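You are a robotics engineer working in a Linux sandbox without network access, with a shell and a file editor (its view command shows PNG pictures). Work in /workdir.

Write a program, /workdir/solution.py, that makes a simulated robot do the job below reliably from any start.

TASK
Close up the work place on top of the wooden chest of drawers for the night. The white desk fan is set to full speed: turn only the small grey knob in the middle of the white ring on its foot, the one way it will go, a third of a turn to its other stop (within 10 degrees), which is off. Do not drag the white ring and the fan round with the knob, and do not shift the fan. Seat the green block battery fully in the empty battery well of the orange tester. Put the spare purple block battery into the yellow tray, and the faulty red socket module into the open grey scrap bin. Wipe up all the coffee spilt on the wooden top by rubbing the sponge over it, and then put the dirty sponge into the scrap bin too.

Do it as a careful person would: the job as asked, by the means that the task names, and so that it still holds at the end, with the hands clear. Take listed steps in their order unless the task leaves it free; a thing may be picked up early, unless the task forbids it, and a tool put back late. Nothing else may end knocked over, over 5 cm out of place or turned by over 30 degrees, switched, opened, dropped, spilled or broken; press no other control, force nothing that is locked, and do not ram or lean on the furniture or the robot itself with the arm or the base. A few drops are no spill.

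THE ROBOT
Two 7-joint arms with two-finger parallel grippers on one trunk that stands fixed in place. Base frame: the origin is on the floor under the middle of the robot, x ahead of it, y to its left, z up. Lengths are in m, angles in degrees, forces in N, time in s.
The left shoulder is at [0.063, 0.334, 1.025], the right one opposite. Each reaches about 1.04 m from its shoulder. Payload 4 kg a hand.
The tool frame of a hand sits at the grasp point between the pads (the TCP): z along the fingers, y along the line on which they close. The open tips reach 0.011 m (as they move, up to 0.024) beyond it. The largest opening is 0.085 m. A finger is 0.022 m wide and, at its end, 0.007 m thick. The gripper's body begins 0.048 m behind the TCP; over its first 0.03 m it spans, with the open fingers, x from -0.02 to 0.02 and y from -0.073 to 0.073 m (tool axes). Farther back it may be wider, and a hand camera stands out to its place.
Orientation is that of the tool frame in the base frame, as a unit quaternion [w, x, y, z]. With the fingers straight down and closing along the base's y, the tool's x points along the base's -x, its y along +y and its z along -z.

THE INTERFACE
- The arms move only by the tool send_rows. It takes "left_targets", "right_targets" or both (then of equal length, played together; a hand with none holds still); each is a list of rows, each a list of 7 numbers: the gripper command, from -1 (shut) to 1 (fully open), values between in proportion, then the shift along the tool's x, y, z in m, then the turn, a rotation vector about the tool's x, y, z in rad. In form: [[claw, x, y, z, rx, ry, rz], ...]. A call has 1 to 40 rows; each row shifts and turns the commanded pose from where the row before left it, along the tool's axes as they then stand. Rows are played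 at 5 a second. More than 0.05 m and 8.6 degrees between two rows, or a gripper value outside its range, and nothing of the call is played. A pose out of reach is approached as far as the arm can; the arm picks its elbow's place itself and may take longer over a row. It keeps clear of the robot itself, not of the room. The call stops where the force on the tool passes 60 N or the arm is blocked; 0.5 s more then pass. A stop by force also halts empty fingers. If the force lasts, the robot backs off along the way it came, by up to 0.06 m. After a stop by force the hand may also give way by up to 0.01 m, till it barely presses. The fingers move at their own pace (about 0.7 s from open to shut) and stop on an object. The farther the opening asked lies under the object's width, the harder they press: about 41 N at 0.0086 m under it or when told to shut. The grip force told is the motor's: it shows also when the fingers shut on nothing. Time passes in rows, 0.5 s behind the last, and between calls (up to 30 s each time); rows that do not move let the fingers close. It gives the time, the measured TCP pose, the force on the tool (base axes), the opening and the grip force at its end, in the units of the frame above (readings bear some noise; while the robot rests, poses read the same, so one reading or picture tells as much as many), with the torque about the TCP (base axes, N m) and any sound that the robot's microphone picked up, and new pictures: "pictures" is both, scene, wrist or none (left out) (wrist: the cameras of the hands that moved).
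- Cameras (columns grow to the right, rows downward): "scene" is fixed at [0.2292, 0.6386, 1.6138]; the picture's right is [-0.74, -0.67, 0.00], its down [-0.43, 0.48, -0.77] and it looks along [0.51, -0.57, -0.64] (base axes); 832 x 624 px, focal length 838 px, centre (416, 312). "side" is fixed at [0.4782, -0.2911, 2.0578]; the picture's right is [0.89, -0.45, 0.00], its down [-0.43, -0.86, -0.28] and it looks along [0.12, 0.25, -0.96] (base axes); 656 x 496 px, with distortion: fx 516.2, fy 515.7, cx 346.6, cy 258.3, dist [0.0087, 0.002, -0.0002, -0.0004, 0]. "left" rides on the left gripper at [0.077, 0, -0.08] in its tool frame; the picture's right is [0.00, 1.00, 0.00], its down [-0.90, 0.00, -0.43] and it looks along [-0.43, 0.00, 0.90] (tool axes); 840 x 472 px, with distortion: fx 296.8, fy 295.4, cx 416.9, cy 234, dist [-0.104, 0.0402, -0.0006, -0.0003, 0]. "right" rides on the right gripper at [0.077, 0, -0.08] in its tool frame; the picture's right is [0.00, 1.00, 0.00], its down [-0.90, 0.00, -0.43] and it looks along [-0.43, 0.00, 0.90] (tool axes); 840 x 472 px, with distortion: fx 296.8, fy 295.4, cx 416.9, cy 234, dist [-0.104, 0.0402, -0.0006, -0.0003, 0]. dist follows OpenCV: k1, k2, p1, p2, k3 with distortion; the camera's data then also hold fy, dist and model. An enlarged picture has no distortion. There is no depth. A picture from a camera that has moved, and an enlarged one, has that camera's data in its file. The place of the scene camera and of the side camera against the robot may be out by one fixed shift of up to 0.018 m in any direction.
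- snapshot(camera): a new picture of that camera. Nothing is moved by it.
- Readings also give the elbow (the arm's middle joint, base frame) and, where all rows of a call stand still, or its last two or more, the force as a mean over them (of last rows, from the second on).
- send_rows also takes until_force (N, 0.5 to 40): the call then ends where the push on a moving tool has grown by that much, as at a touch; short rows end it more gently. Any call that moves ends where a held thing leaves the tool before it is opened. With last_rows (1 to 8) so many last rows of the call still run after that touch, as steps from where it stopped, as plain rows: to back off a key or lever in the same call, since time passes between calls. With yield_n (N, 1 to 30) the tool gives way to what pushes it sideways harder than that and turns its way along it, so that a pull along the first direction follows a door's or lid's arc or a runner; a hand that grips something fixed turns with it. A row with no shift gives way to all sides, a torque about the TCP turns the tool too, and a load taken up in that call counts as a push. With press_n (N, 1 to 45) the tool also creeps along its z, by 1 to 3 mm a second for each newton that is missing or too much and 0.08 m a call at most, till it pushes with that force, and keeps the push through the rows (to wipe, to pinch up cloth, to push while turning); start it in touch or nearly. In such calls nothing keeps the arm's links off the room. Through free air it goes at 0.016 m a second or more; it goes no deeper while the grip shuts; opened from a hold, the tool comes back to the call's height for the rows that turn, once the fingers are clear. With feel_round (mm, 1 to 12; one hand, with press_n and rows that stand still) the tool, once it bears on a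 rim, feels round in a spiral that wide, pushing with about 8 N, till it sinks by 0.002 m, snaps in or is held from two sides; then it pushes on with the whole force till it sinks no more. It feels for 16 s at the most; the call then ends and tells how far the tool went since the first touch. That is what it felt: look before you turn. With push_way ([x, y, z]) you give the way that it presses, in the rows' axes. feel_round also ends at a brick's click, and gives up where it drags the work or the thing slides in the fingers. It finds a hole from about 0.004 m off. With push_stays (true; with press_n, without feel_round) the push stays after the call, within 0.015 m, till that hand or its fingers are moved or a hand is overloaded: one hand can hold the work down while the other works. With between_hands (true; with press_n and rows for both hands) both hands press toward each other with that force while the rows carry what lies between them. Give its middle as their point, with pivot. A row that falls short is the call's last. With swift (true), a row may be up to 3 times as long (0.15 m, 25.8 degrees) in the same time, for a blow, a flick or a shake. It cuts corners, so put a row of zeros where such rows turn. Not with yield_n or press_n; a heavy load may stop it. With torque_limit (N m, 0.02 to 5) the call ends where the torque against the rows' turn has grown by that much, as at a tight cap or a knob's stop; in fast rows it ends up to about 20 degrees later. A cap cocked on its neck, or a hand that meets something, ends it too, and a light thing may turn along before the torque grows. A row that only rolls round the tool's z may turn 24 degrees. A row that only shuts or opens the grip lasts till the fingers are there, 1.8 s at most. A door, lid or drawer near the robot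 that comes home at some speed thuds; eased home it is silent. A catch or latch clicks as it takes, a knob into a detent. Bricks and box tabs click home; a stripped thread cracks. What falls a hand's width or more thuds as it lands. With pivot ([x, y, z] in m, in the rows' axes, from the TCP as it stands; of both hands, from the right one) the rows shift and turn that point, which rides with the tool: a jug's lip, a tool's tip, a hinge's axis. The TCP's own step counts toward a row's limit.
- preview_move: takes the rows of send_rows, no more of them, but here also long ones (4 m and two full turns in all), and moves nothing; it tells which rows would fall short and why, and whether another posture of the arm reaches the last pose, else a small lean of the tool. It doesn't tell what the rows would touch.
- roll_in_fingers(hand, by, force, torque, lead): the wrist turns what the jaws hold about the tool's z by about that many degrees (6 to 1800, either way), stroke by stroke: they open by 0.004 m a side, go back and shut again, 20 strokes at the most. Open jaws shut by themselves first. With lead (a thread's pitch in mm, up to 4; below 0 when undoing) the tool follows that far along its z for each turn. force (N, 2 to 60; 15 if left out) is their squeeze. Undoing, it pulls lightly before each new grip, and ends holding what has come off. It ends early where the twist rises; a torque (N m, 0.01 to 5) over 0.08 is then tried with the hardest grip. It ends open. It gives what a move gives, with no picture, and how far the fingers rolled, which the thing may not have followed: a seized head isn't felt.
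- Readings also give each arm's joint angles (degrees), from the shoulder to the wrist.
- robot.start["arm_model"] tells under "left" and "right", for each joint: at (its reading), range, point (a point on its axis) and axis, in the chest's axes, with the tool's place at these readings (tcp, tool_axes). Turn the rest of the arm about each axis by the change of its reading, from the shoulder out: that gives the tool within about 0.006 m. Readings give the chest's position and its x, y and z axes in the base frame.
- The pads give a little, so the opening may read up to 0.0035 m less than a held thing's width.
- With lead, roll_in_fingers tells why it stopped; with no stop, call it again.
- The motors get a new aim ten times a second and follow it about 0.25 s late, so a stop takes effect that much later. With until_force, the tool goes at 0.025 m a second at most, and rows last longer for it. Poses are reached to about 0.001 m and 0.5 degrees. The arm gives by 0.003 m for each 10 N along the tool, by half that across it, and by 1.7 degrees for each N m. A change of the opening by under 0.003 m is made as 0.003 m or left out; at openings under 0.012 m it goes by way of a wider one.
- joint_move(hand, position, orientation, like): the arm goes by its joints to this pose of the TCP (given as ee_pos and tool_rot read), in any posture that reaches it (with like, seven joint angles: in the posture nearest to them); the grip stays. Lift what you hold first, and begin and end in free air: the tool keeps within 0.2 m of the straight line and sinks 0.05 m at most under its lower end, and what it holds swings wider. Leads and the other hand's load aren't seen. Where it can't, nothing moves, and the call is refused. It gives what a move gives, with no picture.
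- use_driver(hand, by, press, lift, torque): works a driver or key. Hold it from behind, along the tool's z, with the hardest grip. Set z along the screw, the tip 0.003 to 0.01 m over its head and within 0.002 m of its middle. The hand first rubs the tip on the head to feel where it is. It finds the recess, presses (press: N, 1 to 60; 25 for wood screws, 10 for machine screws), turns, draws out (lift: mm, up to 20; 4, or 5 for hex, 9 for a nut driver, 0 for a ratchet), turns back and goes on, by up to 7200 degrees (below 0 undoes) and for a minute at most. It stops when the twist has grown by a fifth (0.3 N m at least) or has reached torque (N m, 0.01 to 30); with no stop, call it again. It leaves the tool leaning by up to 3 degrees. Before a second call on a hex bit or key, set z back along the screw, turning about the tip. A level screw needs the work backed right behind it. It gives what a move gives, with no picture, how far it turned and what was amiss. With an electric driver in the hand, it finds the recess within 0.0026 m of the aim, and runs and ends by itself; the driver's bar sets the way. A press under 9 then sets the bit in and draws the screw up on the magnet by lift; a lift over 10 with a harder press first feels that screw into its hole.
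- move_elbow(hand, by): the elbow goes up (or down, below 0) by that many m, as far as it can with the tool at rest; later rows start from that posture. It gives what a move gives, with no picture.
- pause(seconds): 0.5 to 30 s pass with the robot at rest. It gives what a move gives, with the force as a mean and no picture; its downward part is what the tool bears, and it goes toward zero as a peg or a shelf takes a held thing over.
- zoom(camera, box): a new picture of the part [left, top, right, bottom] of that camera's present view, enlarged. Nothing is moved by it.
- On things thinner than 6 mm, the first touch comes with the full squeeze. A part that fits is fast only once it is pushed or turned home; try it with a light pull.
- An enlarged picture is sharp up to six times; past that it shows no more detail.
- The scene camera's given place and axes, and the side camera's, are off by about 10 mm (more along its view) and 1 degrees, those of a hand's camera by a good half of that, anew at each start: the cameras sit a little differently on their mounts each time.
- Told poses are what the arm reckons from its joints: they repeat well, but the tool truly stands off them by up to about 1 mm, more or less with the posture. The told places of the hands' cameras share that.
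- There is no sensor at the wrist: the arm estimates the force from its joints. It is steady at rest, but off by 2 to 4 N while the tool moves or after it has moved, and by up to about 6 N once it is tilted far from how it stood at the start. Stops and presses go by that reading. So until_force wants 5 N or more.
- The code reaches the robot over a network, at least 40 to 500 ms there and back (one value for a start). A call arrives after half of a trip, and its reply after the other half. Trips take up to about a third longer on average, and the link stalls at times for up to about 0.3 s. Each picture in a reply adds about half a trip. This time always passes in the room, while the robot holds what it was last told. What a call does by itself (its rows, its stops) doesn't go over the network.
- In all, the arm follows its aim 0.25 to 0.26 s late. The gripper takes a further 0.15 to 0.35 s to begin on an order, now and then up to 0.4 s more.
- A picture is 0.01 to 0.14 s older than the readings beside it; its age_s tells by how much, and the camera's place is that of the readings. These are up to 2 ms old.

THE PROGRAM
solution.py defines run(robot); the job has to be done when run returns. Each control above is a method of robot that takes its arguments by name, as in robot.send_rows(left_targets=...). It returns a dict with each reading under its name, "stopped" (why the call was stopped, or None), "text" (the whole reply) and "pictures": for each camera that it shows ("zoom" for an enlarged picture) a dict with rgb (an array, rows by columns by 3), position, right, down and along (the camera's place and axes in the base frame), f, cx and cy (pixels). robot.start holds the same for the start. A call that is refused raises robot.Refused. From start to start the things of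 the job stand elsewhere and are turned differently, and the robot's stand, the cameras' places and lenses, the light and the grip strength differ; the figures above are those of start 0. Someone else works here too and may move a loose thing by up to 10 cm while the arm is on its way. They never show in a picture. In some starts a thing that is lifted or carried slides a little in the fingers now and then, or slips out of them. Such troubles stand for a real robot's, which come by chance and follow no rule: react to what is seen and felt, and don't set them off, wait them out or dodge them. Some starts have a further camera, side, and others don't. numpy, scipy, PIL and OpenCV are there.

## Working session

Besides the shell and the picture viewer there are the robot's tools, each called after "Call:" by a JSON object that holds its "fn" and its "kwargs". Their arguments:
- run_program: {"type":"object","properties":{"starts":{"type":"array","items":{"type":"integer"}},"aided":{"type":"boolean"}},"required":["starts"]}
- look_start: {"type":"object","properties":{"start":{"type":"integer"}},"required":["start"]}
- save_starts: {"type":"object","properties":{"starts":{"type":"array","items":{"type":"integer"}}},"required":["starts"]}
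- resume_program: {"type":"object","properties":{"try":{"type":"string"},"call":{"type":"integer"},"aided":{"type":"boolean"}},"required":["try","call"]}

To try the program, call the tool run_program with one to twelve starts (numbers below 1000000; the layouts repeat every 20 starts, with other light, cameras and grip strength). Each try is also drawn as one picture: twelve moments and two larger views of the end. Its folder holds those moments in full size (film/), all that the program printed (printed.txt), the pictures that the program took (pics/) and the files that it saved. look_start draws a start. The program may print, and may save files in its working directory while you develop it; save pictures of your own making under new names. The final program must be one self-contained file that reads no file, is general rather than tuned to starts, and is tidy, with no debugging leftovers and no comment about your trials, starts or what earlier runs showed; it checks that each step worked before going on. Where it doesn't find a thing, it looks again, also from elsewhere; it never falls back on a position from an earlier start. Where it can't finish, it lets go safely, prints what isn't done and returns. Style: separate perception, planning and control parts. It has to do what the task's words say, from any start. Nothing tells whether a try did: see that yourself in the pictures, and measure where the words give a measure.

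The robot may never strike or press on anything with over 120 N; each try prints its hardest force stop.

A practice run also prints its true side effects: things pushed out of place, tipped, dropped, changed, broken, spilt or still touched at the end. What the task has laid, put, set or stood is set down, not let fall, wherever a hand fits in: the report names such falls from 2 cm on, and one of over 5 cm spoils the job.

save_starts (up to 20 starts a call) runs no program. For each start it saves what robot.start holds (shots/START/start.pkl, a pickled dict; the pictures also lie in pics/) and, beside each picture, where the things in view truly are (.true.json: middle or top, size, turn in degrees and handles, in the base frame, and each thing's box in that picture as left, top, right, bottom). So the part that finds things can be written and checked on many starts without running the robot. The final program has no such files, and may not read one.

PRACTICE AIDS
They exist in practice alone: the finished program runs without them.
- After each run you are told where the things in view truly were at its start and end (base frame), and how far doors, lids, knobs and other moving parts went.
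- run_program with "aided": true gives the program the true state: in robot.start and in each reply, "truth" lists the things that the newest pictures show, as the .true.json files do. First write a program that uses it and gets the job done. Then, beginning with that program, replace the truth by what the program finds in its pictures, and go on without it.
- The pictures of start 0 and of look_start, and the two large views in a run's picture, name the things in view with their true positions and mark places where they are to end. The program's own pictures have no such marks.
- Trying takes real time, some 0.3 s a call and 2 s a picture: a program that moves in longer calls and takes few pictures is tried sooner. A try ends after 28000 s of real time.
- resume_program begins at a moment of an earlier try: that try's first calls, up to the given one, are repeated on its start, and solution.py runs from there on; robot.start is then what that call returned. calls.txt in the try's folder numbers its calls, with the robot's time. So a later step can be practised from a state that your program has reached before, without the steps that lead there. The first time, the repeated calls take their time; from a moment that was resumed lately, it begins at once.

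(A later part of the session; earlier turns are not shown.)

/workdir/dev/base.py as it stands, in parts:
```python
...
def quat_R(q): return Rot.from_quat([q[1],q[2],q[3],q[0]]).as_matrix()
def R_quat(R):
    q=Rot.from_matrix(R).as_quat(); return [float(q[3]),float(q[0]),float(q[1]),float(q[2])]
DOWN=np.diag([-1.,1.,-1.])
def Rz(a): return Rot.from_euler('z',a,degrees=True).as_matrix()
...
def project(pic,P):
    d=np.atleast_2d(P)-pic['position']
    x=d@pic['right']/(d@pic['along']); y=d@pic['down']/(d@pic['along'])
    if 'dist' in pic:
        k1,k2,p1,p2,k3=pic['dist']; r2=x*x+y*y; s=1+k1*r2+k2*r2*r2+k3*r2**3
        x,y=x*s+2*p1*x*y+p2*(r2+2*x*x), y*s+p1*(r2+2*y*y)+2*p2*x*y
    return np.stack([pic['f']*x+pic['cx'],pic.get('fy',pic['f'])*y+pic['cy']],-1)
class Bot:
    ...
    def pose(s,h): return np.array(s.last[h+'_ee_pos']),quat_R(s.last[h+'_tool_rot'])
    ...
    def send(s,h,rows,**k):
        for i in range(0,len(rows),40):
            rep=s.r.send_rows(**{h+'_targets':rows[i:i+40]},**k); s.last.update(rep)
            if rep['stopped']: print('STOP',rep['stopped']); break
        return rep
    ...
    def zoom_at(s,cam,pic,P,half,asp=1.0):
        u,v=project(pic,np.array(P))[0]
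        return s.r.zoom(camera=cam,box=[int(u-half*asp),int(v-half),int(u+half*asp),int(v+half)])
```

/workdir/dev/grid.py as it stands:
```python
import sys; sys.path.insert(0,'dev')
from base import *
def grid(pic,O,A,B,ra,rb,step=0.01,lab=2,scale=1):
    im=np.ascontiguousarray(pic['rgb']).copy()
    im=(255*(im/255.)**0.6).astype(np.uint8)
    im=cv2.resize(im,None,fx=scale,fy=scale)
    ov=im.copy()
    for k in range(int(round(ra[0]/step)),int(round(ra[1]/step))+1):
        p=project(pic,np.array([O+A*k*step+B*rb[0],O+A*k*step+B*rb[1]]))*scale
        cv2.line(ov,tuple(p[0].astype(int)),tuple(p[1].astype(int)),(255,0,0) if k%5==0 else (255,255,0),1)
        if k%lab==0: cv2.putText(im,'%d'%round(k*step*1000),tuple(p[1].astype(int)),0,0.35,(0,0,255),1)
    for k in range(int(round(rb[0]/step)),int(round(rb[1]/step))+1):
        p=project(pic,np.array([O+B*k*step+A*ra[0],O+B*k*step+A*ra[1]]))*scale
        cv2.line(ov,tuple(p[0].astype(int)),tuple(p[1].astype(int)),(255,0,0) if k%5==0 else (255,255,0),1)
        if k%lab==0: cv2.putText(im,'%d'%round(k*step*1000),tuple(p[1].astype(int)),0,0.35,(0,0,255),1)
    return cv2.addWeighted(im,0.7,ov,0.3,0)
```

```bash
cd /workdir; cat >> dev/base.py <<'E'
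def pose_R(yaw,lean=0.,toward=0.):
    a=np.radians(toward)
    return Rot.from_rotvec(np.radians(lean)*np.array([np.sin(a),-np.cos(a),0])).as_matrix()@Rz(yaw)@DOWN
def joints(h,p,R,swivel=0.,flip=False):
    s=1 if h=='right' else -1
    S=np.array([0.06,-0.33*s,1.0247]); W=np.array(p)-0.3095*R[:,2]; d=np.linalg.norm(W-S); n=(W-S)/d
    a,b=0.4208,0.3143
    c=(a*a+d*d-b*b)/(2*a*d)
    assert c<1,('far',p,d)
    up=np.array([0,0,1.])-n[2]*n; up/=np.linalg.norm(up); up=Rot.from_rotvec(n*np.radians(swivel)).apply(up)
    u=c*n+np.sqrt(1-c*c)*up; f=(W-S-a*u)/b
    y=np.cross(u,f); y/=np.linalg.norm(y)
    e1=Rot.from_matrix(np.c_[np.cross(y,u),y,u]).as_euler('ZYZ',degrees=True)
    e2=Rot.from_matrix(np.c_[np.cross(y,f),y,f].T@R@np.diag([-1,-1,1])).as_euler('ZYZ',degrees=True)
    if flip: e2=np.array([e2[0]+180,-e2[1],e2[2]+180])
    q=np.array([s*e1[0],e1[1],-s*e1[2],np.degrees(np.arccos(u@f)),-s*e2[0],e2[1],-s*e2[2]])
    return (q+180)%360-180
def jm(b,h,p,R,swivel=0,flip=False):
    q=joints(h,p,R,swivel,flip)
    rep=b.r.joint_move(hand=h,position=list(map(float,p)),orientation=R_quat(R),like=list(map(float,q))); b.last.update(rep)
    t,Q=b.pose(h)
    print('jm',h,np.round(q),rep[h+'_joint angles'],np.round((t-p)*1000,1),rep['clock'],rep['stopped'])
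    return rep
E
cat > dev/e3.py <<'E'
def run(robot):
    b=Bot(robot)
    log=[]
    def keep(tag,rep):
        log.append((tag,{k:v for k,v in b.last.items() if k not in('pictures','truth','arm_model')},rep['pictures'],rep.get('truth')))
        return rep
    def look(h,tag):
        r=b.send(h,[[1,0,0,0,0,0,0]],pictures='wrist')
        if h not in r['pictures']: r=robot.snapshot(camera=h)
        return keep(tag,r)['pictures'][h]
    jm(b,'left',[0.36,0.36,1.2],pose_R(90))
    jm(b,'right',[0.40,-0.25,1.15],pose_R(90))
    for p,y,l,t in (([0.55,-0.10,1.08],70,0,0),([0.62,-0.05,1.02],100,10,0),([0.68,-0.05,1.04],150,25,0),([0.68,-0.08,1.0],200,30,20),([0.66,0.0,1.06],240,25,40),([0.62,-0.02,1.02],285,15,-20),([0.56,-0.08,1.04],330,20,30),([0.52,-0.25,1.08],300,0,0)):
        jm(b,'right',p,pose_R(y,l,t)); look('right','r')
    jm(b,'right',[0.36,-0.36,1.2],pose_R(270))
    for p,y,l,t in (([0.52,0.22,1.08],40,0,0),([0.62,0.15,1.06],80,15,20),([0.68,0.15,1.06],130,25,0),([0.68,0.18,1.05],180,30,-20),([0.66,0.1,1.08],230,25,-40),([0.62,0.15,1.06],280,15,-20)):
        jm(b,'left',p,pose_R(y,l,t)); look('left','l')
    K=[t for t in robot.start['truth'] if 'dial' in t['name']][0]['centre']
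    jm(b,'left',[K[0]-0.06,K[1]+0.40,1.04],pose_R(-105,50,-105),swivel=0)
    p=look('left','fanside')
    keep('fanzoom',b.zoom_at('left',p,[K[0],K[1],1.03],130))
    keep('knobzoom',b.zoom_at('left',p,K,40))
    pickle.dump(log,open('log.pkl','wb'))
E
cat dev/base.py dev/e3.py > solution.py; cd dev; python3 -c "
from base import *
print(joints('left',[0.637,-0.013,1.04],pose_R(-105,50,-105)))
print(joints('left',[0.3637, 0.0963, 1.156],pose_R(0)))
print(joints('right',[0.2969, -0.5876, 1.2079],pose_R(0)))
for p,y,l,t in (([0.55,-0.10,1.08],70,0,0),([0.62,-0.05,1.02],100,10,0),([0.68,-0.05,1.04],150,25,0),([0.68,-0.08,1.0],200,30,20),([0.66,0.0,1.06],240,25,40),([0.62,-0.02,1.02],285,15,-20),([0.56,-0.08,1.04],330,20,30),([0.52,-0.25,1.08],300,0,0)): print(joints('right',p,pose_R(y,l,t)).round())
for p,y,l,t in (([0.52,0.22,1.08],40,0,0),([0.62,0.15,1.06],80,15,20),([0.68,0.15,1.06],130,25,0),([0.68,0.18,1.05],180,30,-20),([0.66,0.1,1.08],230,25,-40),([0.62,0.15,1.06],280,15,-20)): print(joints('left',p,pose_R(y,l,t)).round())
"
```

```text
[ 10.12418595  53.10190426   0.          43.91634267 -49.76009054
  89.20263643 -81.49828489]
[ 37.57861977   9.57218852   0.          75.70849951   0.
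  94.71931198 142.42138023]
[-4.73970285e+01  6.08015290e+00 -2.84217094e-14  7.02519493e+01
  0.00000000e+00  1.03667898e+02 -1.32602971e+02]
[  25.   33.    0.   55.    0.   92. -135.]
[  29.   39.    0.   56.    5.   76. -110.]
[ 30.  37.   0.  61.  14.  61. -64.]
[23. 32.  0. 80.  2. 39. -4.]
[26. 35.  0. 60. -7. 61. 36.]
[35. 41.  0. 53. 13. 77. 68.]
[ 26.  21.   0.  85.  -2.  54. 125.]
[ 10.  21.   0.  73.   0.  85. 110.]
[ 13.  22.   0.  72.   0.  86. 127.]
[23. 31.  0. 65. 11. 74. 75.]
[20. 30. -0. 69. 10. 58. 26.]
[12. 26.  0. 80. -6. 45. -8.]
[ 16.  30.   0.  66. -11.  62. -63.]
[  17.   28.    0.   69.   -1.   68. -117.]
```

Call:
{"fn": "run_program", "kwargs": {"starts": [0,3,6], "aided": true}}

```text
start 0: the program crashed; ended at 0 s after 1 calls; force stops 0; side effects: sponge was laid on the spill, not wiped over it; picture: runs/004_start0/film.png
truly, at the start (base frame, m): desk fan speed dial middle [0.697, -0.413, 0.887], turned to 120.0 degrees (shut 0.0, open 120.0); block battery middle [0.578, -0.325, 0.848], turned 152.0 degrees; battery well top [0.681, -0.115, 0.86], turned 180.0 degrees; block battery middle [0.761, -0.237, 0.848], turned 14.0 degrees; parts tray middle [0.84, -0.07, 0.848], turned -90.0 degrees; socket module middle [0.596, 0.055, 0.849], turned -31.0 degrees; scrap bin middle [0.868, 0.187, 0.902], turned -162.0 degrees; sponge middle [0.671, 0.314, 0.856]; tester switch middle [0.624, -0.074, 0.881], slid to 0.0 (shut 0.0, open 0.016)
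truly, at the end (base frame, m): desk fan speed dial middle [0.697, -0.413, 0.887], turned to 120.0 degrees (shut 0.0, open 120.0); block battery middle [0.578, -0.325, 0.848], turned 152.0 degrees; battery well top [0.681, -0.115, 0.86], turned 180.0 degrees; block battery middle [0.761, -0.237, 0.848], turned 14.0 degrees; parts tray middle [0.84, -0.07, 0.848], turned -90.0 degrees; socket module middle [0.596, 0.055, 0.849], turned -31.0 degrees; scrap bin middle [0.868, 0.187, 0.902], turned -162.0 degrees; sponge middle [0.671, 0.314, 0.856]; tester switch middle [0.624, -0.074, 0.881], slid to 0.0 (shut 0.0, open 0.016)
truly, parts that move: desk fan speed dial turns from 0 (shut) to 120 (open) degrees: 120 at the start, 120 to 120 on the way, 120 at the end; tester switch slides from 0 (shut) to 16 (open) mm: 0 at the start, 0 to 0 on the way, 0 at the end
Traceback (most recent call last):
  File "solution.py", line 77, in run
    jm(b,'left',[0.36,0.36,1.2],pose_R(90))
    ~~^^^^^^^^^^^^^^^^^^^^^^^^^^^^^^^^^^^^^
  File "solution.py", line 63, in jm
    rep=b.r.joint_move(hand=h,position=list(map(float,p)),orientation=R_quat(R),like=list(map(float,q))); b.last.update(rep)
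Refused: it found no way there; nothing moved

start 3: the program crashed; ended at 0 s after 1 calls; force stops 0; side effects: sponge was laid on the spill, not wiped over it; picture: runs/004_start3/film.png
truly, at the start (base frame, m): desk fan speed dial middle [0.697, -0.413, 0.887], turned to 120.0 degrees (shut 0.0, open 120.0); block battery middle [0.581, -0.347, 0.848], turned 107.0 degrees; battery well top [0.681, -0.115, 0.86], turned 180.0 degrees; block battery middle [0.735, -0.219, 0.848], turned -91.0 degrees; parts tray middle [0.84, -0.07, 0.848], turned -90.0 degrees; socket module middle [0.795, -0.21, 0.849], turned -90.0 degrees; scrap bin middle [0.917, 0.126, 0.902], turned 179.0 degrees; sponge middle [0.685, 0.247, 0.856]; tester switch middle [0.624, -0.074, 0.881], slid to 0.0 (shut 0.0, open 0.016); continuity tester middle [0.65, -0.09, 0.861], turned 180.0 degrees
truly, at the end (base frame, m): desk fan speed dial middle [0.697, -0.413, 0.887], turned to 120.0 degrees (shut 0.0, open 120.0); block battery middle [0.581, -0.347, 0.848], turned 107.0 degrees; battery well top [0.681, -0.115, 0.86], turned 180.0 degrees; block battery middle [0.735, -0.219, 0.848], turned -91.0 degrees; parts tray middle [0.84, -0.07, 0.848], turned -90.0 degrees; socket module middle [0.795, -0.21, 0.849], turned -90.0 degrees; scrap bin middle [0.917, 0.126, 0.902], turned 179.0 degrees; sponge middle [0.685, 0.247, 0.856]; tester switch middle [0.624, -0.074, 0.881], slid to 0.0 (shut 0.0, open 0.016); continuity tester middle [0.65, -0.09, 0.861], turned 180.0 degrees
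truly, parts that move: desk fan speed dial turns from 0 (shut) to 120 (open) degrees: 120 at the start, 120 to 120 on the way, 120 at the end; tester switch slides from 0 (shut) to 16 (open) mm: 0 at the start, 0 to 0 on the way, 0 at the end
Traceback (most recent call last):
  File "solution.py", line 77, in run
    jm(b,'left',[0.36,0.36,1.2],pose_R(90))
    ~~^^^^^^^^^^^^^^^^^^^^^^^^^^^^^^^^^^^^^
  File "solution.py", line 63, in jm
    rep=b.r.joint_move(hand=h,position=list(map(float,p)),orientation=R_quat(R),like=list(map(float,q))); b.last.update(rep)
Refused: it found no way there; nothing moved

start 6: the program crashed; ended at 0 s after 1 calls; force stops 0; side effects: sponge was laid on the spill, not wiped over it; picture: runs/004_start6/film.png
truly, at the start (base frame, m): desk fan speed dial middle [0.747, -0.413, 0.887], turned to 120.0 degrees (shut 0.0, open 120.0); block battery middle [0.615, -0.35, 0.848], turned 5.0 degrees; battery well top [0.731, -0.115, 0.86], turned 180.0 degrees; block battery middle [0.609, -0.237, 0.848], turned -55.0 degrees; parts tray middle [0.89, -0.07, 0.848], turned -90.0 degrees; socket module middle [0.758, -0.201, 0.849], turned 77.0 degrees; scrap bin middle [0.956, 0.163, 0.902], turned 177.0 degrees; sponge middle [0.664, 0.292, 0.856]
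truly, at the end (base frame, m): desk fan speed dial middle [0.747, -0.413, 0.887], turned to 120.0 degrees (shut 0.0, open 120.0); block battery middle [0.615, -0.35, 0.848], turned 5.0 degrees; battery well top [0.731, -0.115, 0.86], turned 180.0 degrees; block battery middle [0.609, -0.237, 0.848], turned -55.0 degrees; parts tray middle [0.89, -0.07, 0.848], turned -90.0 degrees; socket module middle [0.758, -0.201, 0.849], turned 77.0 degrees; scrap bin middle [0.956, 0.163, 0.902], turned 177.0 degrees; sponge middle [0.664, 0.292, 0.856]
truly, parts that move: desk fan speed dial turns from 0 (shut) to 120 (open) degrees: 120 at the start, 120 to 120 on the way, 120 at the end
Traceback (most recent call last):
  File "solution.py", line 77, in run
    jm(b,'left',[0.36,0.36,1.2],pose_R(90))
    ~~^^^^^^^^^^^^^^^^^^^^^^^^^^^^^^^^^^^^^
  File "solution.py", line 63, in jm
    rep=b.r.joint_move(hand=h,position=list(map(float,p)),orientation=R_quat(R),like=list(map(float,q))); b.last.update(rep)
Refused: it found no way there; nothing moved
```

```bash
cd /workdir; cat >> dev/base.py <<'E'
def split_R(R):
    z=R[:,2]; ax=np.cross([0,0,-1.],z); n=np.linalg.norm(ax)
    v=ax/max(n,1e-9)*np.arctan2(n,-z[2])
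    Y=Rot.from_rotvec(v).as_matrix().T@R@DOWN
    return v,np.degrees(np.arctan2(Y[1,0],Y[0,0]))
def path_rows(b,h,poses,claw=None):
    p0,R0=b.pose(h); out=[]
    if claw is not None: b.claw[h]=claw
    for p,R in poses:
        out.append([b.claw[h]]+list(map(float,R0.T@(p-p0)))+list(map(float,Rot.from_matrix(R0.T@R).as_rotvec()))); p0,R0=p,R
    return out
def travel(b,h,p,R,step=0.04,claw=None,**k):
    s=1 if h=='right' else -1
    p=np.array(p,float); p0,R0=b.pose(h); v0,y0=split_R(R0); v1,y1=split_R(R)
    az=lambda p,R:np.degrees(np.arctan2(p[1]-0.31*R[1,2]+0.33*s,p[0]-0.31*R[0,2]-0.06))
    near=lambda y,ref:ref+(y-ref+180)%360-180
    y0=near(y0,az(p0,R0)+180+s*b.last[h+'_joint angles'][6]); y1=near(y1,az(p,R)+180+s*joints(h,p,R)[6])
    n=int(max(1,np.ceil(np.linalg.norm(p-p0)/step),np.ceil((abs(y1-y0)+np.degrees(np.linalg.norm(v1-v0)))/8.3)))
    poses=[(p0+(p-p0)*t,Rot.from_rotvec(v0+(v1-v0)*t).as_matrix()@Rz(y0+(y1-y0)*t)@DOWN) for t in np.arange(1,n+1)/n]
    rep=b.send(h,path_rows(b,h,poses,claw),**k); t,Q=b.pose(h)
    print('tr',h,np.round(joints(h,p,R)),rep[h+'_joint angles'],np.round((t-p)*1000,1),round(np.degrees(Rot.from_matrix(Q.T@R).magnitude()),2),rep['clock'],rep['stopped'])
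    return rep
E
sed -i 's/jm(b,/travel(b,/; s/,swivel=0)/)/' dev/e3.py
cat dev/base.py dev/e3.py > solution.py
```

```text
(no output)
```

Call:
{"fn": "run_program", "kwargs": {"starts": [0,6], "aided": true}}

```text
start 0: the program ran to its end; ended at 54 s after 35 calls; force stops 0; side effects: sponge was laid on the spill, not wiped over it; picture: runs/005_start0/film.png
truly, at the start (base frame, m): desk fan speed dial middle [0.697, -0.413, 0.887], turned to 120.0 degrees (shut 0.0, open 120.0); block battery middle [0.578, -0.325, 0.848], turned 152.0 degrees; battery well top [0.681, -0.115, 0.86], turned 180.0 degrees; block battery middle [0.761, -0.237, 0.848], turned 14.0 degrees; parts tray middle [0.84, -0.07, 0.848], turned -90.0 degrees; socket module middle [0.596, 0.055, 0.849], turned -31.0 degrees; scrap bin middle [0.868, 0.187, 0.902], turned -162.0 degrees; sponge middle [0.671, 0.314, 0.856]; tester switch middle [0.624, -0.074, 0.881], slid to 0.0 (shut 0.0, open 0.016)
truly, at the end (base frame, m): desk fan speed dial middle [0.697, -0.413, 0.887], turned to 120.0 degrees (shut 0.0, open 120.0); block battery middle [0.578, -0.325, 0.848], turned 152.0 degrees; battery well top [0.681, -0.115, 0.86], turned 180.0 degrees; block battery middle [0.761, -0.237, 0.848], turned 14.0 degrees; parts tray middle [0.84, -0.07, 0.848], turned -90.0 degrees; socket module middle [0.596, 0.055, 0.849], turned -31.0 degrees; scrap bin middle [0.868, 0.187, 0.902], turned -162.0 degrees; sponge middle [0.671, 0.314, 0.856]; tester switch middle [0.624, -0.074, 0.881], slid to 0.0 (shut 0.0, open 0.016); continuity tester middle [0.65, -0.09, 0.861], turned 180.0 degrees; desk fan vanes middle [0.724, -0.421, 1.105], turned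 to 303571.9 degrees (shut 0.0, open 180.0); desk fan plug middle [0.988, -0.19, 1.0], turned -90.0 degrees; desk fan cord middle [0.917, -0.278, 0.864]; desk fan middle [0.765, -0.432, 1.039], turned -105.0 degrees
truly, parts that move: desk fan speed dial turns from 0 (shut) to 120 (open) degrees: 120 at the start, 120 to 120 on the way, 120 at the end; tester switch slides from 0 (shut) to 16 (open) mm: 0 at the start, 0 to 0 on the way, 0 at the end; kitchen scale tare button slides from 0 (shut) to 2 (open) mm: -0 at the start, -0 to -0 on the way, -0 at the end; desk fan vanes turns from 0 (shut) to 180 (open) degrees: 102164 at the start, 102164 to 303572 on the way, 303572 at the end; brass terminal screw turns from 0 (shut) to 720 (open) degrees: 0 at the start, 0 to 0 on the way, 0 at the end; silver terminal screw turns from 0 (shut) to 720 (open) degrees: 0 at the start, 0 to 0 on the way, 0 at the end; top right drawer unit drawer slides from 0 (shut) to 353 (open) mm: 0 at the start, 0 to 0 on the way, 0 at the end; top left drawer unit drawer slides from 0 (shut) to 353 (open) mm: 0 at the start, 0 to 0 on the way, 0 at the end
tr left [ 174.    1. -180.   79.    0.  102.   96.] [15.3, -1.4, 20.9, 79.5, 0.3, 101.9, 95.7] [0.  0.6 0. ] 0.26 2.8 None
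tr right [  13.    5.    0.   82.    0.   93. -103.] [0.0, 5.4, -14.7, 81.9, 1.5, 92.9, -104.6] [ 0.1 -0.9  0.3] 0.23 6.3 None
tr right [  25.   33.    0.   55.    0.   92. -135.] [19.1, 33.6, -12.5, 54.8, 6.7, 92.4, -139.1] [-0.3  1.  -0.2] 0.47 8.1 None
tr right [  29.   39.    0.   56.    5.   76. -110.] [21.5, 40.6, -17.4, 54.8, 17.4, 78.2, -116.6] [-0.3  0.3 -0.6] 0.49 11.3 None
tr right [ 30.  37.   0.  61.  14.  61. -64.] [17.8, 39.1, -24.8, 60.1, 32.3, 64.7, -73.7] [ 0.4 -0.2 -0.5] 0.42 14.3 None
tr right [23. 32.  0. 80.  2. 39. -4.] [0.6, 37.2, -39.1, 79.0, 39.0, 44.6, -29.2] [-0.2 -0.1  0.6] 0.57 17.4 None
tr right [26. 35.  0. 60. -7. 61. 36.] [4.6, 44.2, -52.3, 57.6, 36.5, 66.8, 12.9] [ 0.4  0.6 -0.5] 0.37 20.3 None
tr right [35. 41.  0. 53. 13. 77. 68.] [16.2, 49.0, -50.9, 51.7, 50.0, 87.6, 51.2] [-0.3  0.4 -0.7] 0.3 23.6 None
tr right [ 26.  21.   0.  85.  -2.  54. 125.] [-14.0, 38.9, -73.1, 83.3, 47.5, 67.4, 89.2] [0.5 0.7 0.6] 0.27 26.7 None
tr right [ 10.  21.   0.  73.   0.  85. 110.] [-25.9, 35.7, -68.6, 71.9, 32.5, 92.9, 83.5] [-0.1 -0.6 -0.3] 0.36 29.7 None
tr right [ 174.    1. -180.   79.    0.  102.   96.] [-74.5, 1.3, -69.3, 77.9, 1.4, 101.5, 95.5] [ 0.1  0.7 -0.2] 0.34 32.4 None
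tr left [ 13.  22.   0.  72.   0.  86. 127.] [21.2, 22.5, 12.3, 72.1, -4.4, 85.9, 130.4] [ 1.2 -0.2  0.3] 0.26 34.3 None
tr left [23. 31.  0. 65. 11. 74. 75.] [34.1, 31.0, 20.7, 65.1, -1.6, 73.4, 83.1] [ 0.3 -0.3  0.4] 0.18 37.2 None
tr left [20. 30. -0. 69. 10. 58. 26.] [37.8, 31.6, 31.9, 69.9, -12.2, 57.9, 40.8] [-0.1 -0.1 -0.1] 0.21 40.2 None
tr left [12. 26.  0. 80. -6. 45. -8.] [34.4, 28.0, 37.0, 81.4, -32.3, 49.2, 10.3] [-0.2 -0.9  0.6] 0.39 43.2 None
tr left [ 16.  30.   0.  66. -11.  62. -63.] [39.4, 33.5, 44.5, 66.9, -39.9, 69.6, -46.1] [ 0.2 -0.1 -0.8] 0.36 46.4 None
tr left [  17.   28.    0.   69.   -1.   68. -117.] [48.3, 35.4, 59.4, 70.5, -36.7, 76.3, -92.9] [-0.2  0.2  0.5] 0.28 49.5 None
tr left [ 10.  53.   0.  44. -50.  89. -81.] [19.7, 54.4, 29.3, 44.7, -71.9, 98.5, -76.3] [ 1.1  0.5 -0.4] 0.19 53.0 None

start 6: the program ran to its end; ended at 55 s after 35 calls; force stops 0; side effects: sponge was laid on the spill, not wiped over it; picture: runs/005_start6/film.png
truly, at the start (base frame, m): desk fan speed dial middle [0.747, -0.413, 0.887], turned to 120.0 degrees (shut 0.0, open 120.0); block battery middle [0.615, -0.35, 0.848], turned 5.0 degrees; battery well top [0.731, -0.115, 0.86], turned 180.0 degrees; block battery middle [0.609, -0.237, 0.848], turned -55.0 degrees; parts tray middle [0.89, -0.07, 0.848], turned -90.0 degrees; socket module middle [0.758, -0.201, 0.849], turned 77.0 degrees; scrap bin middle [0.956, 0.163, 0.902], turned 177.0 degrees; sponge middle [0.664, 0.292, 0.856]
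truly, at the end (base frame, m): desk fan speed dial middle [0.747, -0.413, 0.887], turned to 120.0 degrees (shut 0.0, open 120.0); block battery middle [0.615, -0.35, 0.848], turned 5.0 degrees; battery well top [0.731, -0.115, 0.86], turned 180.0 degrees; block battery middle [0.609, -0.237, 0.848], turned -55.0 degrees; parts tray middle [0.89, -0.07, 0.848], turned -90.0 degrees; socket module middle [0.758, -0.201, 0.849], turned 77.0 degrees; scrap bin middle [0.956, 0.163, 0.902], turned 177.0 degrees; sponge middle [0.664, 0.292, 0.856]; tester switch middle [0.674, -0.074, 0.881], slid to 0.0 (shut 0.0, open 0.016); continuity tester middle [0.7, -0.09, 0.861], turned 180.0 degrees; brass terminal screw middle [0.766, -0.186, 0.858], turned to 0.0 degrees (shut 0.0, open 720.0); silver terminal screw middle [0.759, -0.218, 0.858], turned to 0.0 degrees (shut 0.0, open 720.0); desk fan plug middle [1.038, -0.19, 1.0], turned -90.0 degrees; desk fan vanes middle [0.775, -0.421, 1.105], turned to 308155.6 degrees (shut 0.0, open 180.0); desk fan cord middle [0.968, -0.278, 0.864]; desk fan middle [0.815, -0.431, 1.039], turned -105.0 degrees
truly, parts that move: desk fan speed dial turns from 0 (shut) to 120 (open) degrees: 120 at the start, 120 to 120 on the way, 120 at the end; kitchen scale tare button slides from 0 (shut) to 2 (open) mm: -0 at the start, -0 to -0 on the way, -0 at the end; desk fan vanes turns from 0 (shut) to 180 (open) degrees: 101406 at the start, 101406 to 308156 on the way, 308156 at the end; tester switch slides from 0 (shut) to 16 (open) mm: 0 at the start, 0 to 0 on the way, 0 at the end; brass terminal screw turns from 0 (shut) to 720 (open) degrees: 0 at the start, 0 to 0 on the way, 0 at the end; silver terminal screw turns from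 0 (shut) to 720 (open) degrees: 0 at the start, 0 to 0 on the way, 0 at the end; top right drawer unit drawer slides from 0 (shut) to 353 (open) mm: 0 at the start, 0 to 0 on the way, 0 at the end; top left drawer unit drawer slides from 0 (shut) to 353 (open) mm: 0 at the start, 0 to 0 on the way, 0 at the end
tr left [ 174.    1. -180.   79.    0.  102.   96.] [1.9, -1.1, 7.7, 79.4, 0.1, 101.7, 95.9] [-0.2  0.1 -0.1] 0.23 2.8 None
tr right [  13.    5.    0.   82.    0.   93. -103.] [-30.4, 8.9, -51.5, 81.3, 6.9, 93.1, -110.5] [ 0.  -1.  -0.2] 0.2 6.3 None
tr right [  25.   33.    0.   55.    0.   92. -135.] [7.5, 38.1, -41.3, 54.1, 24.2, 95.2, -149.9] [-0.2  1.2 -1.4] 0.37 8.3 None
tr right [  29.   39.    0.   56.    5.   76. -110.] [11.4, 45.3, -44.0, 54.4, 36.7, 82.9, -126.1] [-0.7  0.6 -0.3] 0.25 11.7 None
tr right [ 30.  37.   0.  61.  14.  61. -64.] [8.6, 44.3, -49.1, 60.0, 51.8, 71.7, -83.0] [0.  0.1 0.3] 0.37 14.7 None
tr right [23. 32.  0. 80.  2. 39. -4.] [-8.3, 45.2, -61.1, 77.9, 58.2, 54.7, -39.8] [0.3 0.  1.1] 0.18 17.7 None
tr right [26. 35.  0. 60. -7. 61. 36.] [0.3, 50.9, -71.5, 57.7, 53.9, 73.4, 5.5] [-0.9  0.7 -0.7] 0.33 20.5 None
tr right [35. 41.  0. 53. 13. 77. 68.] [12.6, 54.1, -67.8, 52.1, 64.1, 93.8, 46.7] [ 0.6 -0.4 -0.1] 0.49 23.7 None
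tr right [ 26.  21.   0.  85.  -2.  54. 125.] [-15.5, 49.2, -89.6, 83.2, 62.2, 78.8, 80.0] [-0.2  0.6  0.9] 0.17 26.7 None
tr right [ 10.  21.   0.  73.   0.  85. 110.] [-28.3, 45.0, -87.4, 72.1, 46.0, 100.7, 72.7] [-1.1 -0.3  0. ] 0.26 29.7 None
tr right [ 174.    1. -180.   79.    0.  102.   96.] [-71.3, 27.4, -109.0, 77.7, 27.5, 109.6, 59.7] [0.1 0.6 0.1] 0.16 32.3 None
tr left [ 13.  22.   0.  72.   0.  86. 127.] [10.7, 22.4, -4.2, 72.0, 2.0, 85.6, 125.2] [0.6 2.  0.8] 0.48 35.0 None
tr left [23. 31.  0. 65. 11. 74. 75.] [25.7, 30.6, 5.2, 64.4, 7.4, 74.1, 77.1] [0.  1.4 0.3] 0.23 38.6 None
tr left [20. 30. -0. 69. 10. 58. 26.] [29.6, 30.3, 16.7, 69.4, -1.4, 57.3, 33.6] [-0.4 -0.5 -0.9] 0.1 41.6 None
tr left [12. 26.  0. 80. -6. 45. -8.] [24.2, 26.1, 20.3, 80.7, -20.7, 46.5, 2.6] [0.4 0.5 0.5] 0.17 44.7 None
tr left [ 16.  30.   0.  66. -11.  62. -63.] [32.8, 31.0, 30.8, 66.7, -30.8, 66.1, -51.1] [0.  0.  0.3] 0.19 47.8 None
tr left [  17.   28.    0.   69.   -1.   68. -117.] [42.0, 31.4, 44.6, 70.5, -26.6, 72.2, -99.6] [-0.7  0.5 -0.1] 0.23 51.0 None
tr left [  9.  67.   0.  14. -51. 100. -94.] [11.1, 66.7, 15.7, 14.4, -65.2, 102.1, -92.4] [-0.6  0.7  0. ] 0.32 54.4 None
```

```bash
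cd /workdir; cat > dev/cal.py <<'E'
from grid import *
from scipy.optimize import least_squares
from PIL import Image
import sys
def unproj(pic,uv):
    K=np.array([[pic['f'],0,pic['cx']],[0,pic.get('fy',pic['f']),pic['cy']],[0,0,1]])
    x=cv2.undistortPointsIter(np.asarray(uv,float).reshape(-1,1,2),K,np.array(pic.get('dist',np.zeros(5))),None,None,(3,20,1e-6)).reshape(-1,2)
    return np.c_[x,np.ones(len(x))]
def axes(p): return Rot.from_matrix(np.c_[p['right'],p['down'],p['along']]).as_matrix()
RES=0.0008; X0,Y0=0.48,-0.45
def ortho(p,z=0.84):
    xs=np.arange(X0,1.08,RES); ys=np.arange(Y0,0.6,RES)
    P=np.stack(np.meshgrid(xs,ys,indexing='ij')+(np.full((len(xs),len(ys)),z),),-1).reshape(-1,3)
    uv=project(p,P).reshape(len(xs),len(ys),2).astype(np.float32)
    d=P-p['position']; ok=((d@p['along'])/np.linalg.norm(d,axis=1)>0.5).reshape(len(xs),len(ys))
    ok&=(uv[...,0]>2)&(uv[...,0]<837)&(uv[...,1]>2)&(uv[...,1]<469)&((uv[...,1]<275)|((abs(uv[...,0]-420)<90)&(uv[...,1]<450)))
    ok&=(np.linalg.norm(d,axis=1)<0.5).reshape(ok.shape)
    im=cv2.remap(p['rgb'],uv[...,0],uv[...,1],cv2.INTER_CUBIC)
    return im,ok,uv
def feats(p):
    im,ok,uv=ortho(p)
    g=np.log(cv2.cvtColor(im,cv2.COLOR_RGB2GRAY).astype(np.float32)+10)
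    g=cv2.GaussianBlur(g,(0,0),1.0)-cv2.GaussianBlur(g,(0,0),8)
    return g,cv2.erode(ok.astype(np.uint8),np.ones((41,41))),uv,im
def match(A,B,half=18,reach=22):
    ga,oa,ua,_=A; gb,ob,ub,_=B
    m=oa&ob; m[:half+reach+1]=0;m[-half-reach-1:]=0;m[:,:half+reach+1]=0;m[:,-half-reach-1:]=0
    pts=cv2.goodFeaturesToTrack(np.clip(ga,-0.08,0.08),200,0.02,14,mask=m,blockSize=15)
    out=[]
    if pts is None: return np.zeros((0,5))
    for c,r in pts.reshape(-1,2).astype(int):
        s=cv2.matchTemplate(gb[r-half-reach:r+half+reach+1,c-half-reach:c+half+reach+1],ga[r-half:r+half+1,c-half:c+half+1],cv2.TM_CCOEFF_NORMED)
        i,j=np.unravel_index(s.argmax(),s.shape)
        if s[i,j]<0.7 or min(i,j)<1 or max(i,j)>2*reach-1: continue
        n=s[i-1:i+2,j-1:j+2]; g=np.array([n[2,1]-n[0,1],n[1,2]-n[1,0]])/2
        H=np.array([[n[2,1]+n[0,1]-2*n[1,1],(n[2,2]+n[0,0]-n[0,2]-n[2,0])/4],[0,n[1,2]+n[1,0]-2*n[1,1]]]); H[1,0]=H[0,1]
        d=-np.linalg.solve(H,g)
        if abs(d).max()>1: continue
        rb,cb=r+i-reach+d[0],c+j-reach+d[1]
        vb=project(B[3][1],np.array([X0+rb*RES,Y0+cb*RES,0.84]))[0] if 0 else [cv2.getRectSubPix(np.ascontiguousarray(ub[int(rb)-1:int(rb)+3,int(cb)-1:int(cb)+3,k]),(1,1),(cb-int(cb)+1,rb-int(rb)+1))[0,0] for k in (0,1)]
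        out.append([*ua[r,c],*vb,s[i,j]])
    return np.array(out).reshape(-1,5)
def load(run,h):
    log=pickle.load(open(f'runs/{run}/log.pkl','rb'))
    return [(r,p[h]) for t,r,p,_ in log if t==h[0]]
def matches(V):
    F=[feats(p) for r,p in V]; M={}
    for i in range(len(V)):
        for j in range(i+1,len(V)):
            m=match(F[i],F[j])
            if len(m)>5: M[i,j]=(unproj(V[i][1],m[:,:2]),unproj(V[j][1],m[:,2:4]))
    return M
CAM_P=np.array([0.077,0,-0.08]); CAM_R=Rot.from_matrix(np.c_[[0,1,0],[-0.9028,0,-0.43],[-0.43,0,0.9028]]).as_matrix()
def solve(V,M,h,mode,free=False,use=None,fixz=None):
    base=[]
    for r,p in V:
        C=axes(p)
        if mode=='cam': base.append((p['position'],C))
        elif mode=='tcp': base.append((np.array(r[h+'_ee_pos'])+C@CAM_R.T@CAM_P,C))
        elif mode=='tcpq': R=quat_R(r[h+'_tool_rot']); base.append((np.array(r[h+'_ee_pos'])+R@CAM_P,R@CAM_R))
    def res(x):
        P=[(o+C@x[:3]+(x[7+6*k:10+6*k] if free else 0),C@Rot.from_rotvec(x[3:6]+(x[10+6*k:13+6*k] if free else 0)).as_matrix()) for k,(o,C) in enumerate(base)]
        out=[]; z=0.84+x[6] if fixz is None else fixz
        for (i,j),(a,b) in M.items():
            if use and not(i in use and j in use): continue
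            q=[]
            for k,u in((i,a),(j,b)):
                d=u@P[k][1].T; q.append(P[k][0][:2]+d[:,:2]*((z-P[k][0][2])/d[:,2:]))
            out.append((q[0]-q[1]).ravel()*1000)
        if free: out.append((x[7:].reshape(-1,6)/[.0005,.0005,.0005,.001,.001,.001]).ravel()*0.3)
        return np.concatenate(out)
    x=np.zeros(7+6*len(V)*free)
    for sc in (3,1,0.4): x=least_squares(res,x,loss='cauchy',f_scale=sc,x_scale=0.001).x
    r=res(x)
    print(mode,free,use,'t(tool) mm',np.round(CAM_R@x[:3]*1000,2),'rot',np.round(np.degrees(x[3:6]),2),'z',round(0.84+x[6],4),'n',len(r)//2,'med',np.round(np.median(abs(r)),3))
    if free: print(np.round(x[7:].reshape(-1,6)*[1000,1000,1000,57.3,57.3,57.3],2))
    return x
if __name__=='__main__':
  for run in ('005_start0','005_start6'):
    for h in ('right','left'):
        V=load(run,h); t=time.time(); M=matches(V); print(run,h,time.time()-t,{k:len(v[0]) for k,v in M.items()})
        for mode in('cam','tcp','tcpq'): solve(V,M,h,mode)
        x=solve(V,M,h,'cam',True)
        if h=='right': print(np.round([ (np.array(r[h+'_ee_pos'])+axes(p)@CAM_R.T@CAM_P-p['position'])*1000 for r,p in V],1))
        pickle.dump((V,M,x),open(f'dev/cal_{run}_{h}.pkl','wb'))
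E
python3 dev/cal.py
```

```text
005_start0 right 1.7149074077606201 {(0, 1): 154, (0, 2): 131, (0, 3): 118, (0, 4): 105, (0, 5): 113, (0, 6): 146, (0, 7): 175, (1, 2): 173, (1, 3): 171, (1, 4): 92, (1, 5): 89, (1, 6): 109, (1, 7): 90, (2, 3): 190, (2, 4): 117, (2, 5): 101, (2, 6): 120, (2, 7): 98, (3, 4): 150, (3, 5): 95, (3, 6): 117, (3, 7): 39, (4, 5): 140, (4, 6): 126, (4, 7): 58, (5, 6): 99, (5, 7): 98, (6, 7): 108}
cam False None t(tool) mm [-1.25 -1.8   0.69] rot [-0.02  0.28  0.3 ] z 0.8409 n 3322 med 0.51
tcp False None t(tool) mm [-1.23 -1.77  0.87] rot [-0.03  0.26  0.29] z 0.8404 n 3322 med 0.434
tcpq False None t(tool) mm [-1.38 -1.72  1.96] rot [-0.03  0.25  0.32] z 0.8394 n 3322 med 0.499
cam True None t(tool) mm [-122.9    -6.79  -12.19] rot [-0.12 -3.03  8.66] z 1.1098 n 3346 med 0.0
[[ 3.0590e+01 -0.0000e+00 -6.2540e+01 -0.0000e+00  0.0000e+00 -0.0000e+00]
 [ 1.0000e-02 -5.4890e+01 -2.0000e-01  0.0000e+00  0.0000e+00  0.0000e+00]
 [-5.4700e+00 -3.6360e+01  7.8000e-01 -0.0000e+00 -0.0000e+00  0.0000e+00]
 [ 6.2600e+00  4.4560e+01  5.2590e+01  0.0000e+00  0.0000e+00  0.0000e+00]
 [-2.0700e+00 -2.0000e-02 -1.4930e+01 -0.0000e+00 -0.0000e+00  0.0000e+00]
 [ 1.8000e-01  2.0000e-02 -4.8300e+00  0.0000e+00  0.0000e+00 -0.0000e+00]
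 [ 3.4360e+01  6.6280e+01 -2.3500e+01 -0.0000e+00 -0.0000e+00 -0.0000e+00]
 [ 6.5370e+01  2.3594e+02 -6.1590e+01 -0.0000e+00  0.0000e+00 -0.0000e+00]]
[[ 0.1 -0.8  0.2]
 [ 0.1 -0.6 -0.3]
 [ 0.5 -0.9 -0.4]
 [ 0.2 -0.8 -0.3]
 [ 0.4 -0.6 -0.3]
 [-0.  -0.5 -0.3]
 [ 0.2 -0.4 -0.1]
 [ 0.2 -0.7  0.1]]
005_start0 left 1.1487939357757568 {(0, 1): 163, (0, 2): 158, (0, 3): 134, (0, 4): 105, (0, 5): 103, (1, 2): 151, (1, 3): 112, (1, 4): 104, (1, 5): 107, (2, 3): 136, (2, 4): 167, (2, 5): 137, (3, 4): 165, (3, 5): 123, (4, 5): 157}
cam False None t(tool) mm [-0.85  1.58 -5.83] rot [-0.45 -0.48 -0.34] z 0.8412 n 2022 med 0.294
tcp False None t(tool) mm [-0.98  1.51 -5.53] rot [-0.43 -0.47 -0.36] z 0.8407 n 2022 med 0.264
tcpq False None t(tool) mm [-0.64  0.8  -5.03] rot [-0.55 -0.4  -0.35] z 0.841 n 2022 med 0.254
cam True None t(tool) mm [ -98.76   -0.69 -164.31] rot [ 0.82  1.47 -9.68] z 1.2992 n 2040 med 0.0
[[ 2.680e+01 -8.335e+01 -2.510e+01  0.000e+00 -0.000e+00  0.000e+00]
 [-2.400e-01  4.000e-02  1.100e-01 -0.000e+00  0.000e+00  0.000e+00]
 [ 1.600e-01 -1.642e+01  2.353e+01  0.000e+00 -0.000e+00 -0.000e+00]
 [ 1.874e+01 -7.095e+01  4.758e+01  0.000e+00  0.000e+00 -0.000e+00]
 [-3.980e+00  7.000e-02 -1.560e+00  0.000e+00 -0.000e+00 -0.000e+00]
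 [ 1.300e-01 -7.000e-02  1.200e-01 -0.000e+00  0.000e+00  0.000e+00]]
005_start6 right 1.5604493618011475 {(0, 1): 85, (0, 2): 91, (0, 3): 85, (0, 4): 52, (0, 5): 61, (0, 6): 101, (0, 7): 117, (1, 2): 114, (1, 3): 117, (1, 4): 81, (1, 5): 54, (1, 6): 79, (1, 7): 55, (2, 3): 131, (2, 4): 114, (2, 5): 114, (2, 6): 60, (2, 7): 52, (3, 4): 144, (3, 5): 87, (3, 6): 98, (3, 7): 16, (4, 5): 124, (4, 6): 112, (4, 7): 29, (5, 6): 70, (5, 7): 41, (6, 7): 89}
cam False None t(tool) mm [-1.13 -2.72 -0.05] rot [-0.57  0.21  0.32] z 0.8402 n 2373 med 0.557
tcp False None t(tool) mm [-1.16 -2.84 -0.53] rot [-0.58  0.22  0.32] z 0.8402 n 2373 med 0.604
tcpq False None t(tool) mm [-1.11 -2.88  0.59] rot [-0.57  0.24  0.3 ] z 0.8385 n 2373 med 0.873
cam True None t(tool) mm [-151.6   -10.59   69.54] rot [-1.72 -3.24  6.47] z 1.0391 n 2397 med 0.0
[[ 3.0050e+01 -6.1780e+01 -5.0550e+01  0.0000e+00 -0.0000e+00 -0.0000e+00]
 [-1.0000e-02 -1.1976e+02  8.4200e+00 -0.0000e+00 -0.0000e+00 -0.0000e+00]
 [-6.4200e+00 -9.0410e+01  1.4350e+01 -0.0000e+00  0.0000e+00  0.0000e+00]
 [ 4.5000e+00 -0.0000e+00  6.6700e+01  0.0000e+00  0.0000e+00  0.0000e+00]
 [-6.0000e-02 -3.6530e+01 -2.0000e-02 -0.0000e+00 -0.0000e+00  0.0000e+00]
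 [-1.1060e+01  2.0000e-02 -4.0000e-02  0.0000e+00 -0.0000e+00 -0.0000e+00]
 [ 5.0000e-02  3.4600e+01 -2.1570e+01 -0.0000e+00  0.0000e+00 -0.0000e+00]
 [ 6.7880e+01  2.2576e+02 -5.1720e+01  0.0000e+00  0.0000e+00  0.0000e+00]]
[[-0.1 -0.9 -0.4]
 [-0.1 -0.9 -0.5]
 [-0.  -0.8 -0.3]
 [ 0.1 -0.9 -0.1]
 [ 0.1 -0.7 -0.3]
 [-0.  -0.9 -0.3]
 [-0.1 -0.6 -0.5]
 [-0.4 -0.9 -0.3]]
005_start6 left 1.037799596786499 {(0, 1): 127, (0, 2): 139, (0, 3): 100, (0, 4): 95, (0, 5): 97, (1, 2): 161, (1, 3): 118, (1, 4): 85, (1, 5): 113, (2, 3): 179, (2, 4): 138, (2, 5): 161, (3, 4): 112, (3, 5): 97, (4, 5): 145}
cam False None t(tool) mm [-2.75 -0.94 -3.3 ] rot [-0.49  0.18 -0.28] z 0.8392 n 1867 med 0.21
tcp False None t(tool) mm [-3.15 -1.02 -3.63] rot [-0.48  0.21 -0.24] z 0.8406 n 1867 med 0.263
tcpq False None t(tool) mm [-3.36 -1.08 -3.28] rot [-0.55  0.21 -0.26] z 0.8416 n 1867 med 0.204
cam True None t(tool) mm [-9.8690e+01 -6.0000e-02 -1.6724e+02] rot [-0.32  4.1  -8.53] z 1.3021 n 1885 med 0.0
[[ 2.673e+01 -8.233e+01 -2.489e+01  0.000e+00 -0.000e+00 -0.000e+00]
 [-1.500e-01  3.000e-02 -8.000e-02 -0.000e+00  0.000e+00  0.000e+00]
 [ 1.400e-01 -1.568e+01  2.451e+01  0.000e+00 -0.000e+00 -0.000e+00]
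 [ 1.768e+01 -7.143e+01  4.769e+01  0.000e+00  0.000e+00 -0.000e+00]
 [-3.440e+00  5.000e-02 -1.880e+00  0.000e+00 -0.000e+00 -0.000e+00]
 [ 9.000e-02 -4.000e-02  3.600e-01 -0.000e+00  0.000e+00  0.000e+00]]
```

```bash
cd /workdir; cat > dev/cal2.py <<'E'
from cal import *
def solve2(V,M,h,fixz=None,sp=.0004,sr=.0012,use=None,verbose=False):
    base=[(np.array(r[h+'_ee_pos'])+axes(p)@CAM_R.T@CAM_P,axes(p)) for r,p in V]
    def poses(x): return [(o+C@x[:3]+x[7+6*k:10+6*k],Rot.from_rotvec(x[10+6*k:13+6*k]).as_matrix()@C@Rot.from_rotvec(x[3:6]).as_matrix()) for k,(o,C) in enumerate(base)]
    def res(x):
        P=poses(x)
        out=[]; z=0.84+x[6] if fixz is None else fixz
        for (i,j),(a,b) in M.items():
            if use and not(i in use and j in use): continue
            q=[]
            for k,u in((i,a),(j,b)):
                d=u@P[k][1].T; q.append(P[k][0][:2]+d[:,:2]*((z-P[k][0][2])/d[:,2:]))
            out.append((q[0]-q[1])/(P[i][0][2]+P[j][0][2]-2*z)*0.5*1000)
        return np.concatenate(out)
    x=np.zeros(7+6*len(V))
    for sc in (5,2,1,0.5,0.3):
        w=1/(1+(np.linalg.norm(res(x),axis=1)/sc)**2)
        x=least_squares(lambda x:np.r_[(res(x)*w[:,None]).ravel()/0.3,(x[7:].reshape(-1,6)/[sp,sp,sp,sr,sr,sr]).ravel(),x[:7]/0.02],x,x_scale=0.001,max_nfev=4).x
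    print(use,'t(tool) mm',np.round(CAM_R@x[:3]*1000,2),'rot',np.round(np.degrees(x[3:6]),2),'z',round(0.84+x[6],4),'med',np.round(np.median(abs(res(x))),3))
    if verbose: print(np.round(x[7:].reshape(-1,6)*[1000,1000,1000,57.3,57.3,57.3],2))
    return x,poses(x)
if __name__=='__main__':
  np.set_printoptions(suppress=True)
  ims=[]
  for run in ('005_start0','005_start6'):
    for h in ('right','left'):
        V,M,_=pickle.load(open(f'dev/cal_{run}_{h}.pkl','rb')); print(run,h)
        x,_=solve2(V,M,h,verbose=run=='005_start0')
        x,_=solve2(V,M,h,fixz=0.84)
        for use in ([0,3,5],[1,2,4],[0,2,3,5]): solve2(V,M,h,use=use)
        p=dict(V[1][1]); C=CAM_R@Rot.from_rotvec(x[3:6]).as_matrix(); p.update(position=CAM_P+CAM_R@x[:3],right=C[:,0],down=C[:,1],along=C[:,2])
        im=(255*(p['rgb']/255.)**0.6).astype(np.uint8); S=4
        im=cv2.resize(im,None,fx=S,fy=S,interpolation=cv2.INTER_CUBIC)
        for sy in(-1,1):
            q=np.array([[.011,.0427*sy,.011],[-.011,.0427*sy,.011],[-.011,.0427*sy,-.0265],[.011,.0427*sy,-.0265],[.011,.0427*sy,.011],[.011,.0497*sy,.011],[.011,.0497*sy,-.0265]])
            cv2.polylines(im,[np.round((project(p,q)+0.5)*S-0.5).astype(np.int32)],False,(255,0,0),1)
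        ims.append(np.hstack([im[270*S:430*S,220*S:325*S],im[270*S:430*S,515*S:620*S]]))
  Image.fromarray(np.vstack([np.hstack(ims[:2]),np.hstack(ims[2:])])).save('view/m.png')
E
python3 dev/cal2.py
```

```text
005_start0 right
None t(tool) mm [-1.16 -1.98  0.17] rot [-0.02  0.31  0.2 ] z 0.8412 med 0.303
[[-0.08  0.06  0.03 -0.03 -0.05 -0.01]
 [ 0.05 -0.14  0.18 -0.06 -0.02 -0.01]
 [-0.21  0.11 -0.07 -0.   -0.08  0.03]
 [-0.09  0.1   0.03  0.05 -0.07  0.03]
 [ 0.36  0.08  0.08 -0.01  0.02  0.01]
 [-0.06 -0.12  0.02 -0.01 -0.09 -0.  ]
 [-0.04 -0.06 -0.33  0.02 -0.11 -0.02]
 [ 0.06 -0.03  0.05 -0.05 -0.06 -0.04]]
None t(tool) mm [-1.11 -2.    1.04] rot [-0.03  0.31  0.2 ] z 0.84 med 0.303
[0, 3, 5] t(tool) mm [-1.69 -1.88  0.99] rot [0.03 0.27 0.3 ] z 0.8403 med 0.234
[1, 2, 4] t(tool) mm [-0.1  -1.24 -3.09] rot [-0.01  0.22  0.34] z 0.8433 med 0.391
[0, 2, 3, 5] t(tool) mm [-1.35 -1.81  0.77] rot [0.02 0.27 0.26] z 0.8403 med 0.247
005_start0 left
None t(tool) mm [-1.35  0.67 -3.62] rot [-0.36 -0.38 -0.21] z 0.8384 med 0.164
[[ 0.11  0.15  0.37  0.02 -0.1   0.03]
 [ 0.01  0.07 -0.14 -0.06 -0.02 -0.  ]
 [ 0.07 -0.09 -0.01 -0.06  0.03  0.03]
 [ 0.12 -0.29 -0.12  0.06  0.01 -0.  ]
 [-0.13  0.12  0.02  0.05 -0.02 -0.06]
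 [-0.19  0.04 -0.11  0.03 -0.08  0.02]]
None t(tool) mm [-1.57  0.65 -4.39] rot [-0.36 -0.37 -0.21] z 0.84 med 0.163
[0, 3, 5] t(tool) mm [-1.67  0.72 -5.84] rot [-0.37 -0.36 -0.31] z 0.8421 med 0.155
[1, 2, 4] t(tool) mm [-0.43  1.08 -1.36] rot [-0.26 -0.5  -0.13] z 0.8318 med 0.16
[0, 2, 3, 5] t(tool) mm [-2.45  0.57 -5.8 ] rot [-0.31 -0.34 -0.2 ] z 0.8431 med 0.201
005_start6 right
None t(tool) mm [-1.57 -2.83 -1.11] rot [-0.48  0.23  0.38] z 0.8408 med 0.472
None t(tool) mm [-1.54 -2.85 -0.56] rot [-0.49  0.23  0.38] z 0.84 med 0.473
[0, 3, 5] t(tool) mm [-4.05 -2.98  0.46] rot [-0.31  0.18  0.31] z 0.8426 med 0.883
[1, 2, 4] t(tool) mm [-0.28 -1.76  0.44] rot [-0.52  0.07  0.84] z 0.8353 med 0.67
[0, 2, 3, 5] t(tool) mm [-2.89 -3.12 -0.28] rot [-0.42  0.25  0.45] z 0.8427 med 0.624
005_start6 left
None t(tool) mm [-3.44 -0.89 -2.38] rot [-0.43  0.17 -0.26] z 0.8395 med 0.124
None t(tool) mm [-3.52 -0.9  -2.64] rot [-0.43  0.17 -0.27] z 0.84 med 0.124
[0, 3, 5] t(tool) mm [-3.77 -0.74 -0.76] rot [-0.41  0.13 -0.21] z 0.8369 med 0.124
[1, 2, 4] t(tool) mm [-3.3 -0.5 -0.4] rot [-0.25  0.07 -0.24] z 0.8343 med 0.146
[0, 2, 3, 5] t(tool) mm [-4.13 -0.87 -2.32] rot [-0.38  0.18 -0.22] z 0.8397 med 0.132
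```

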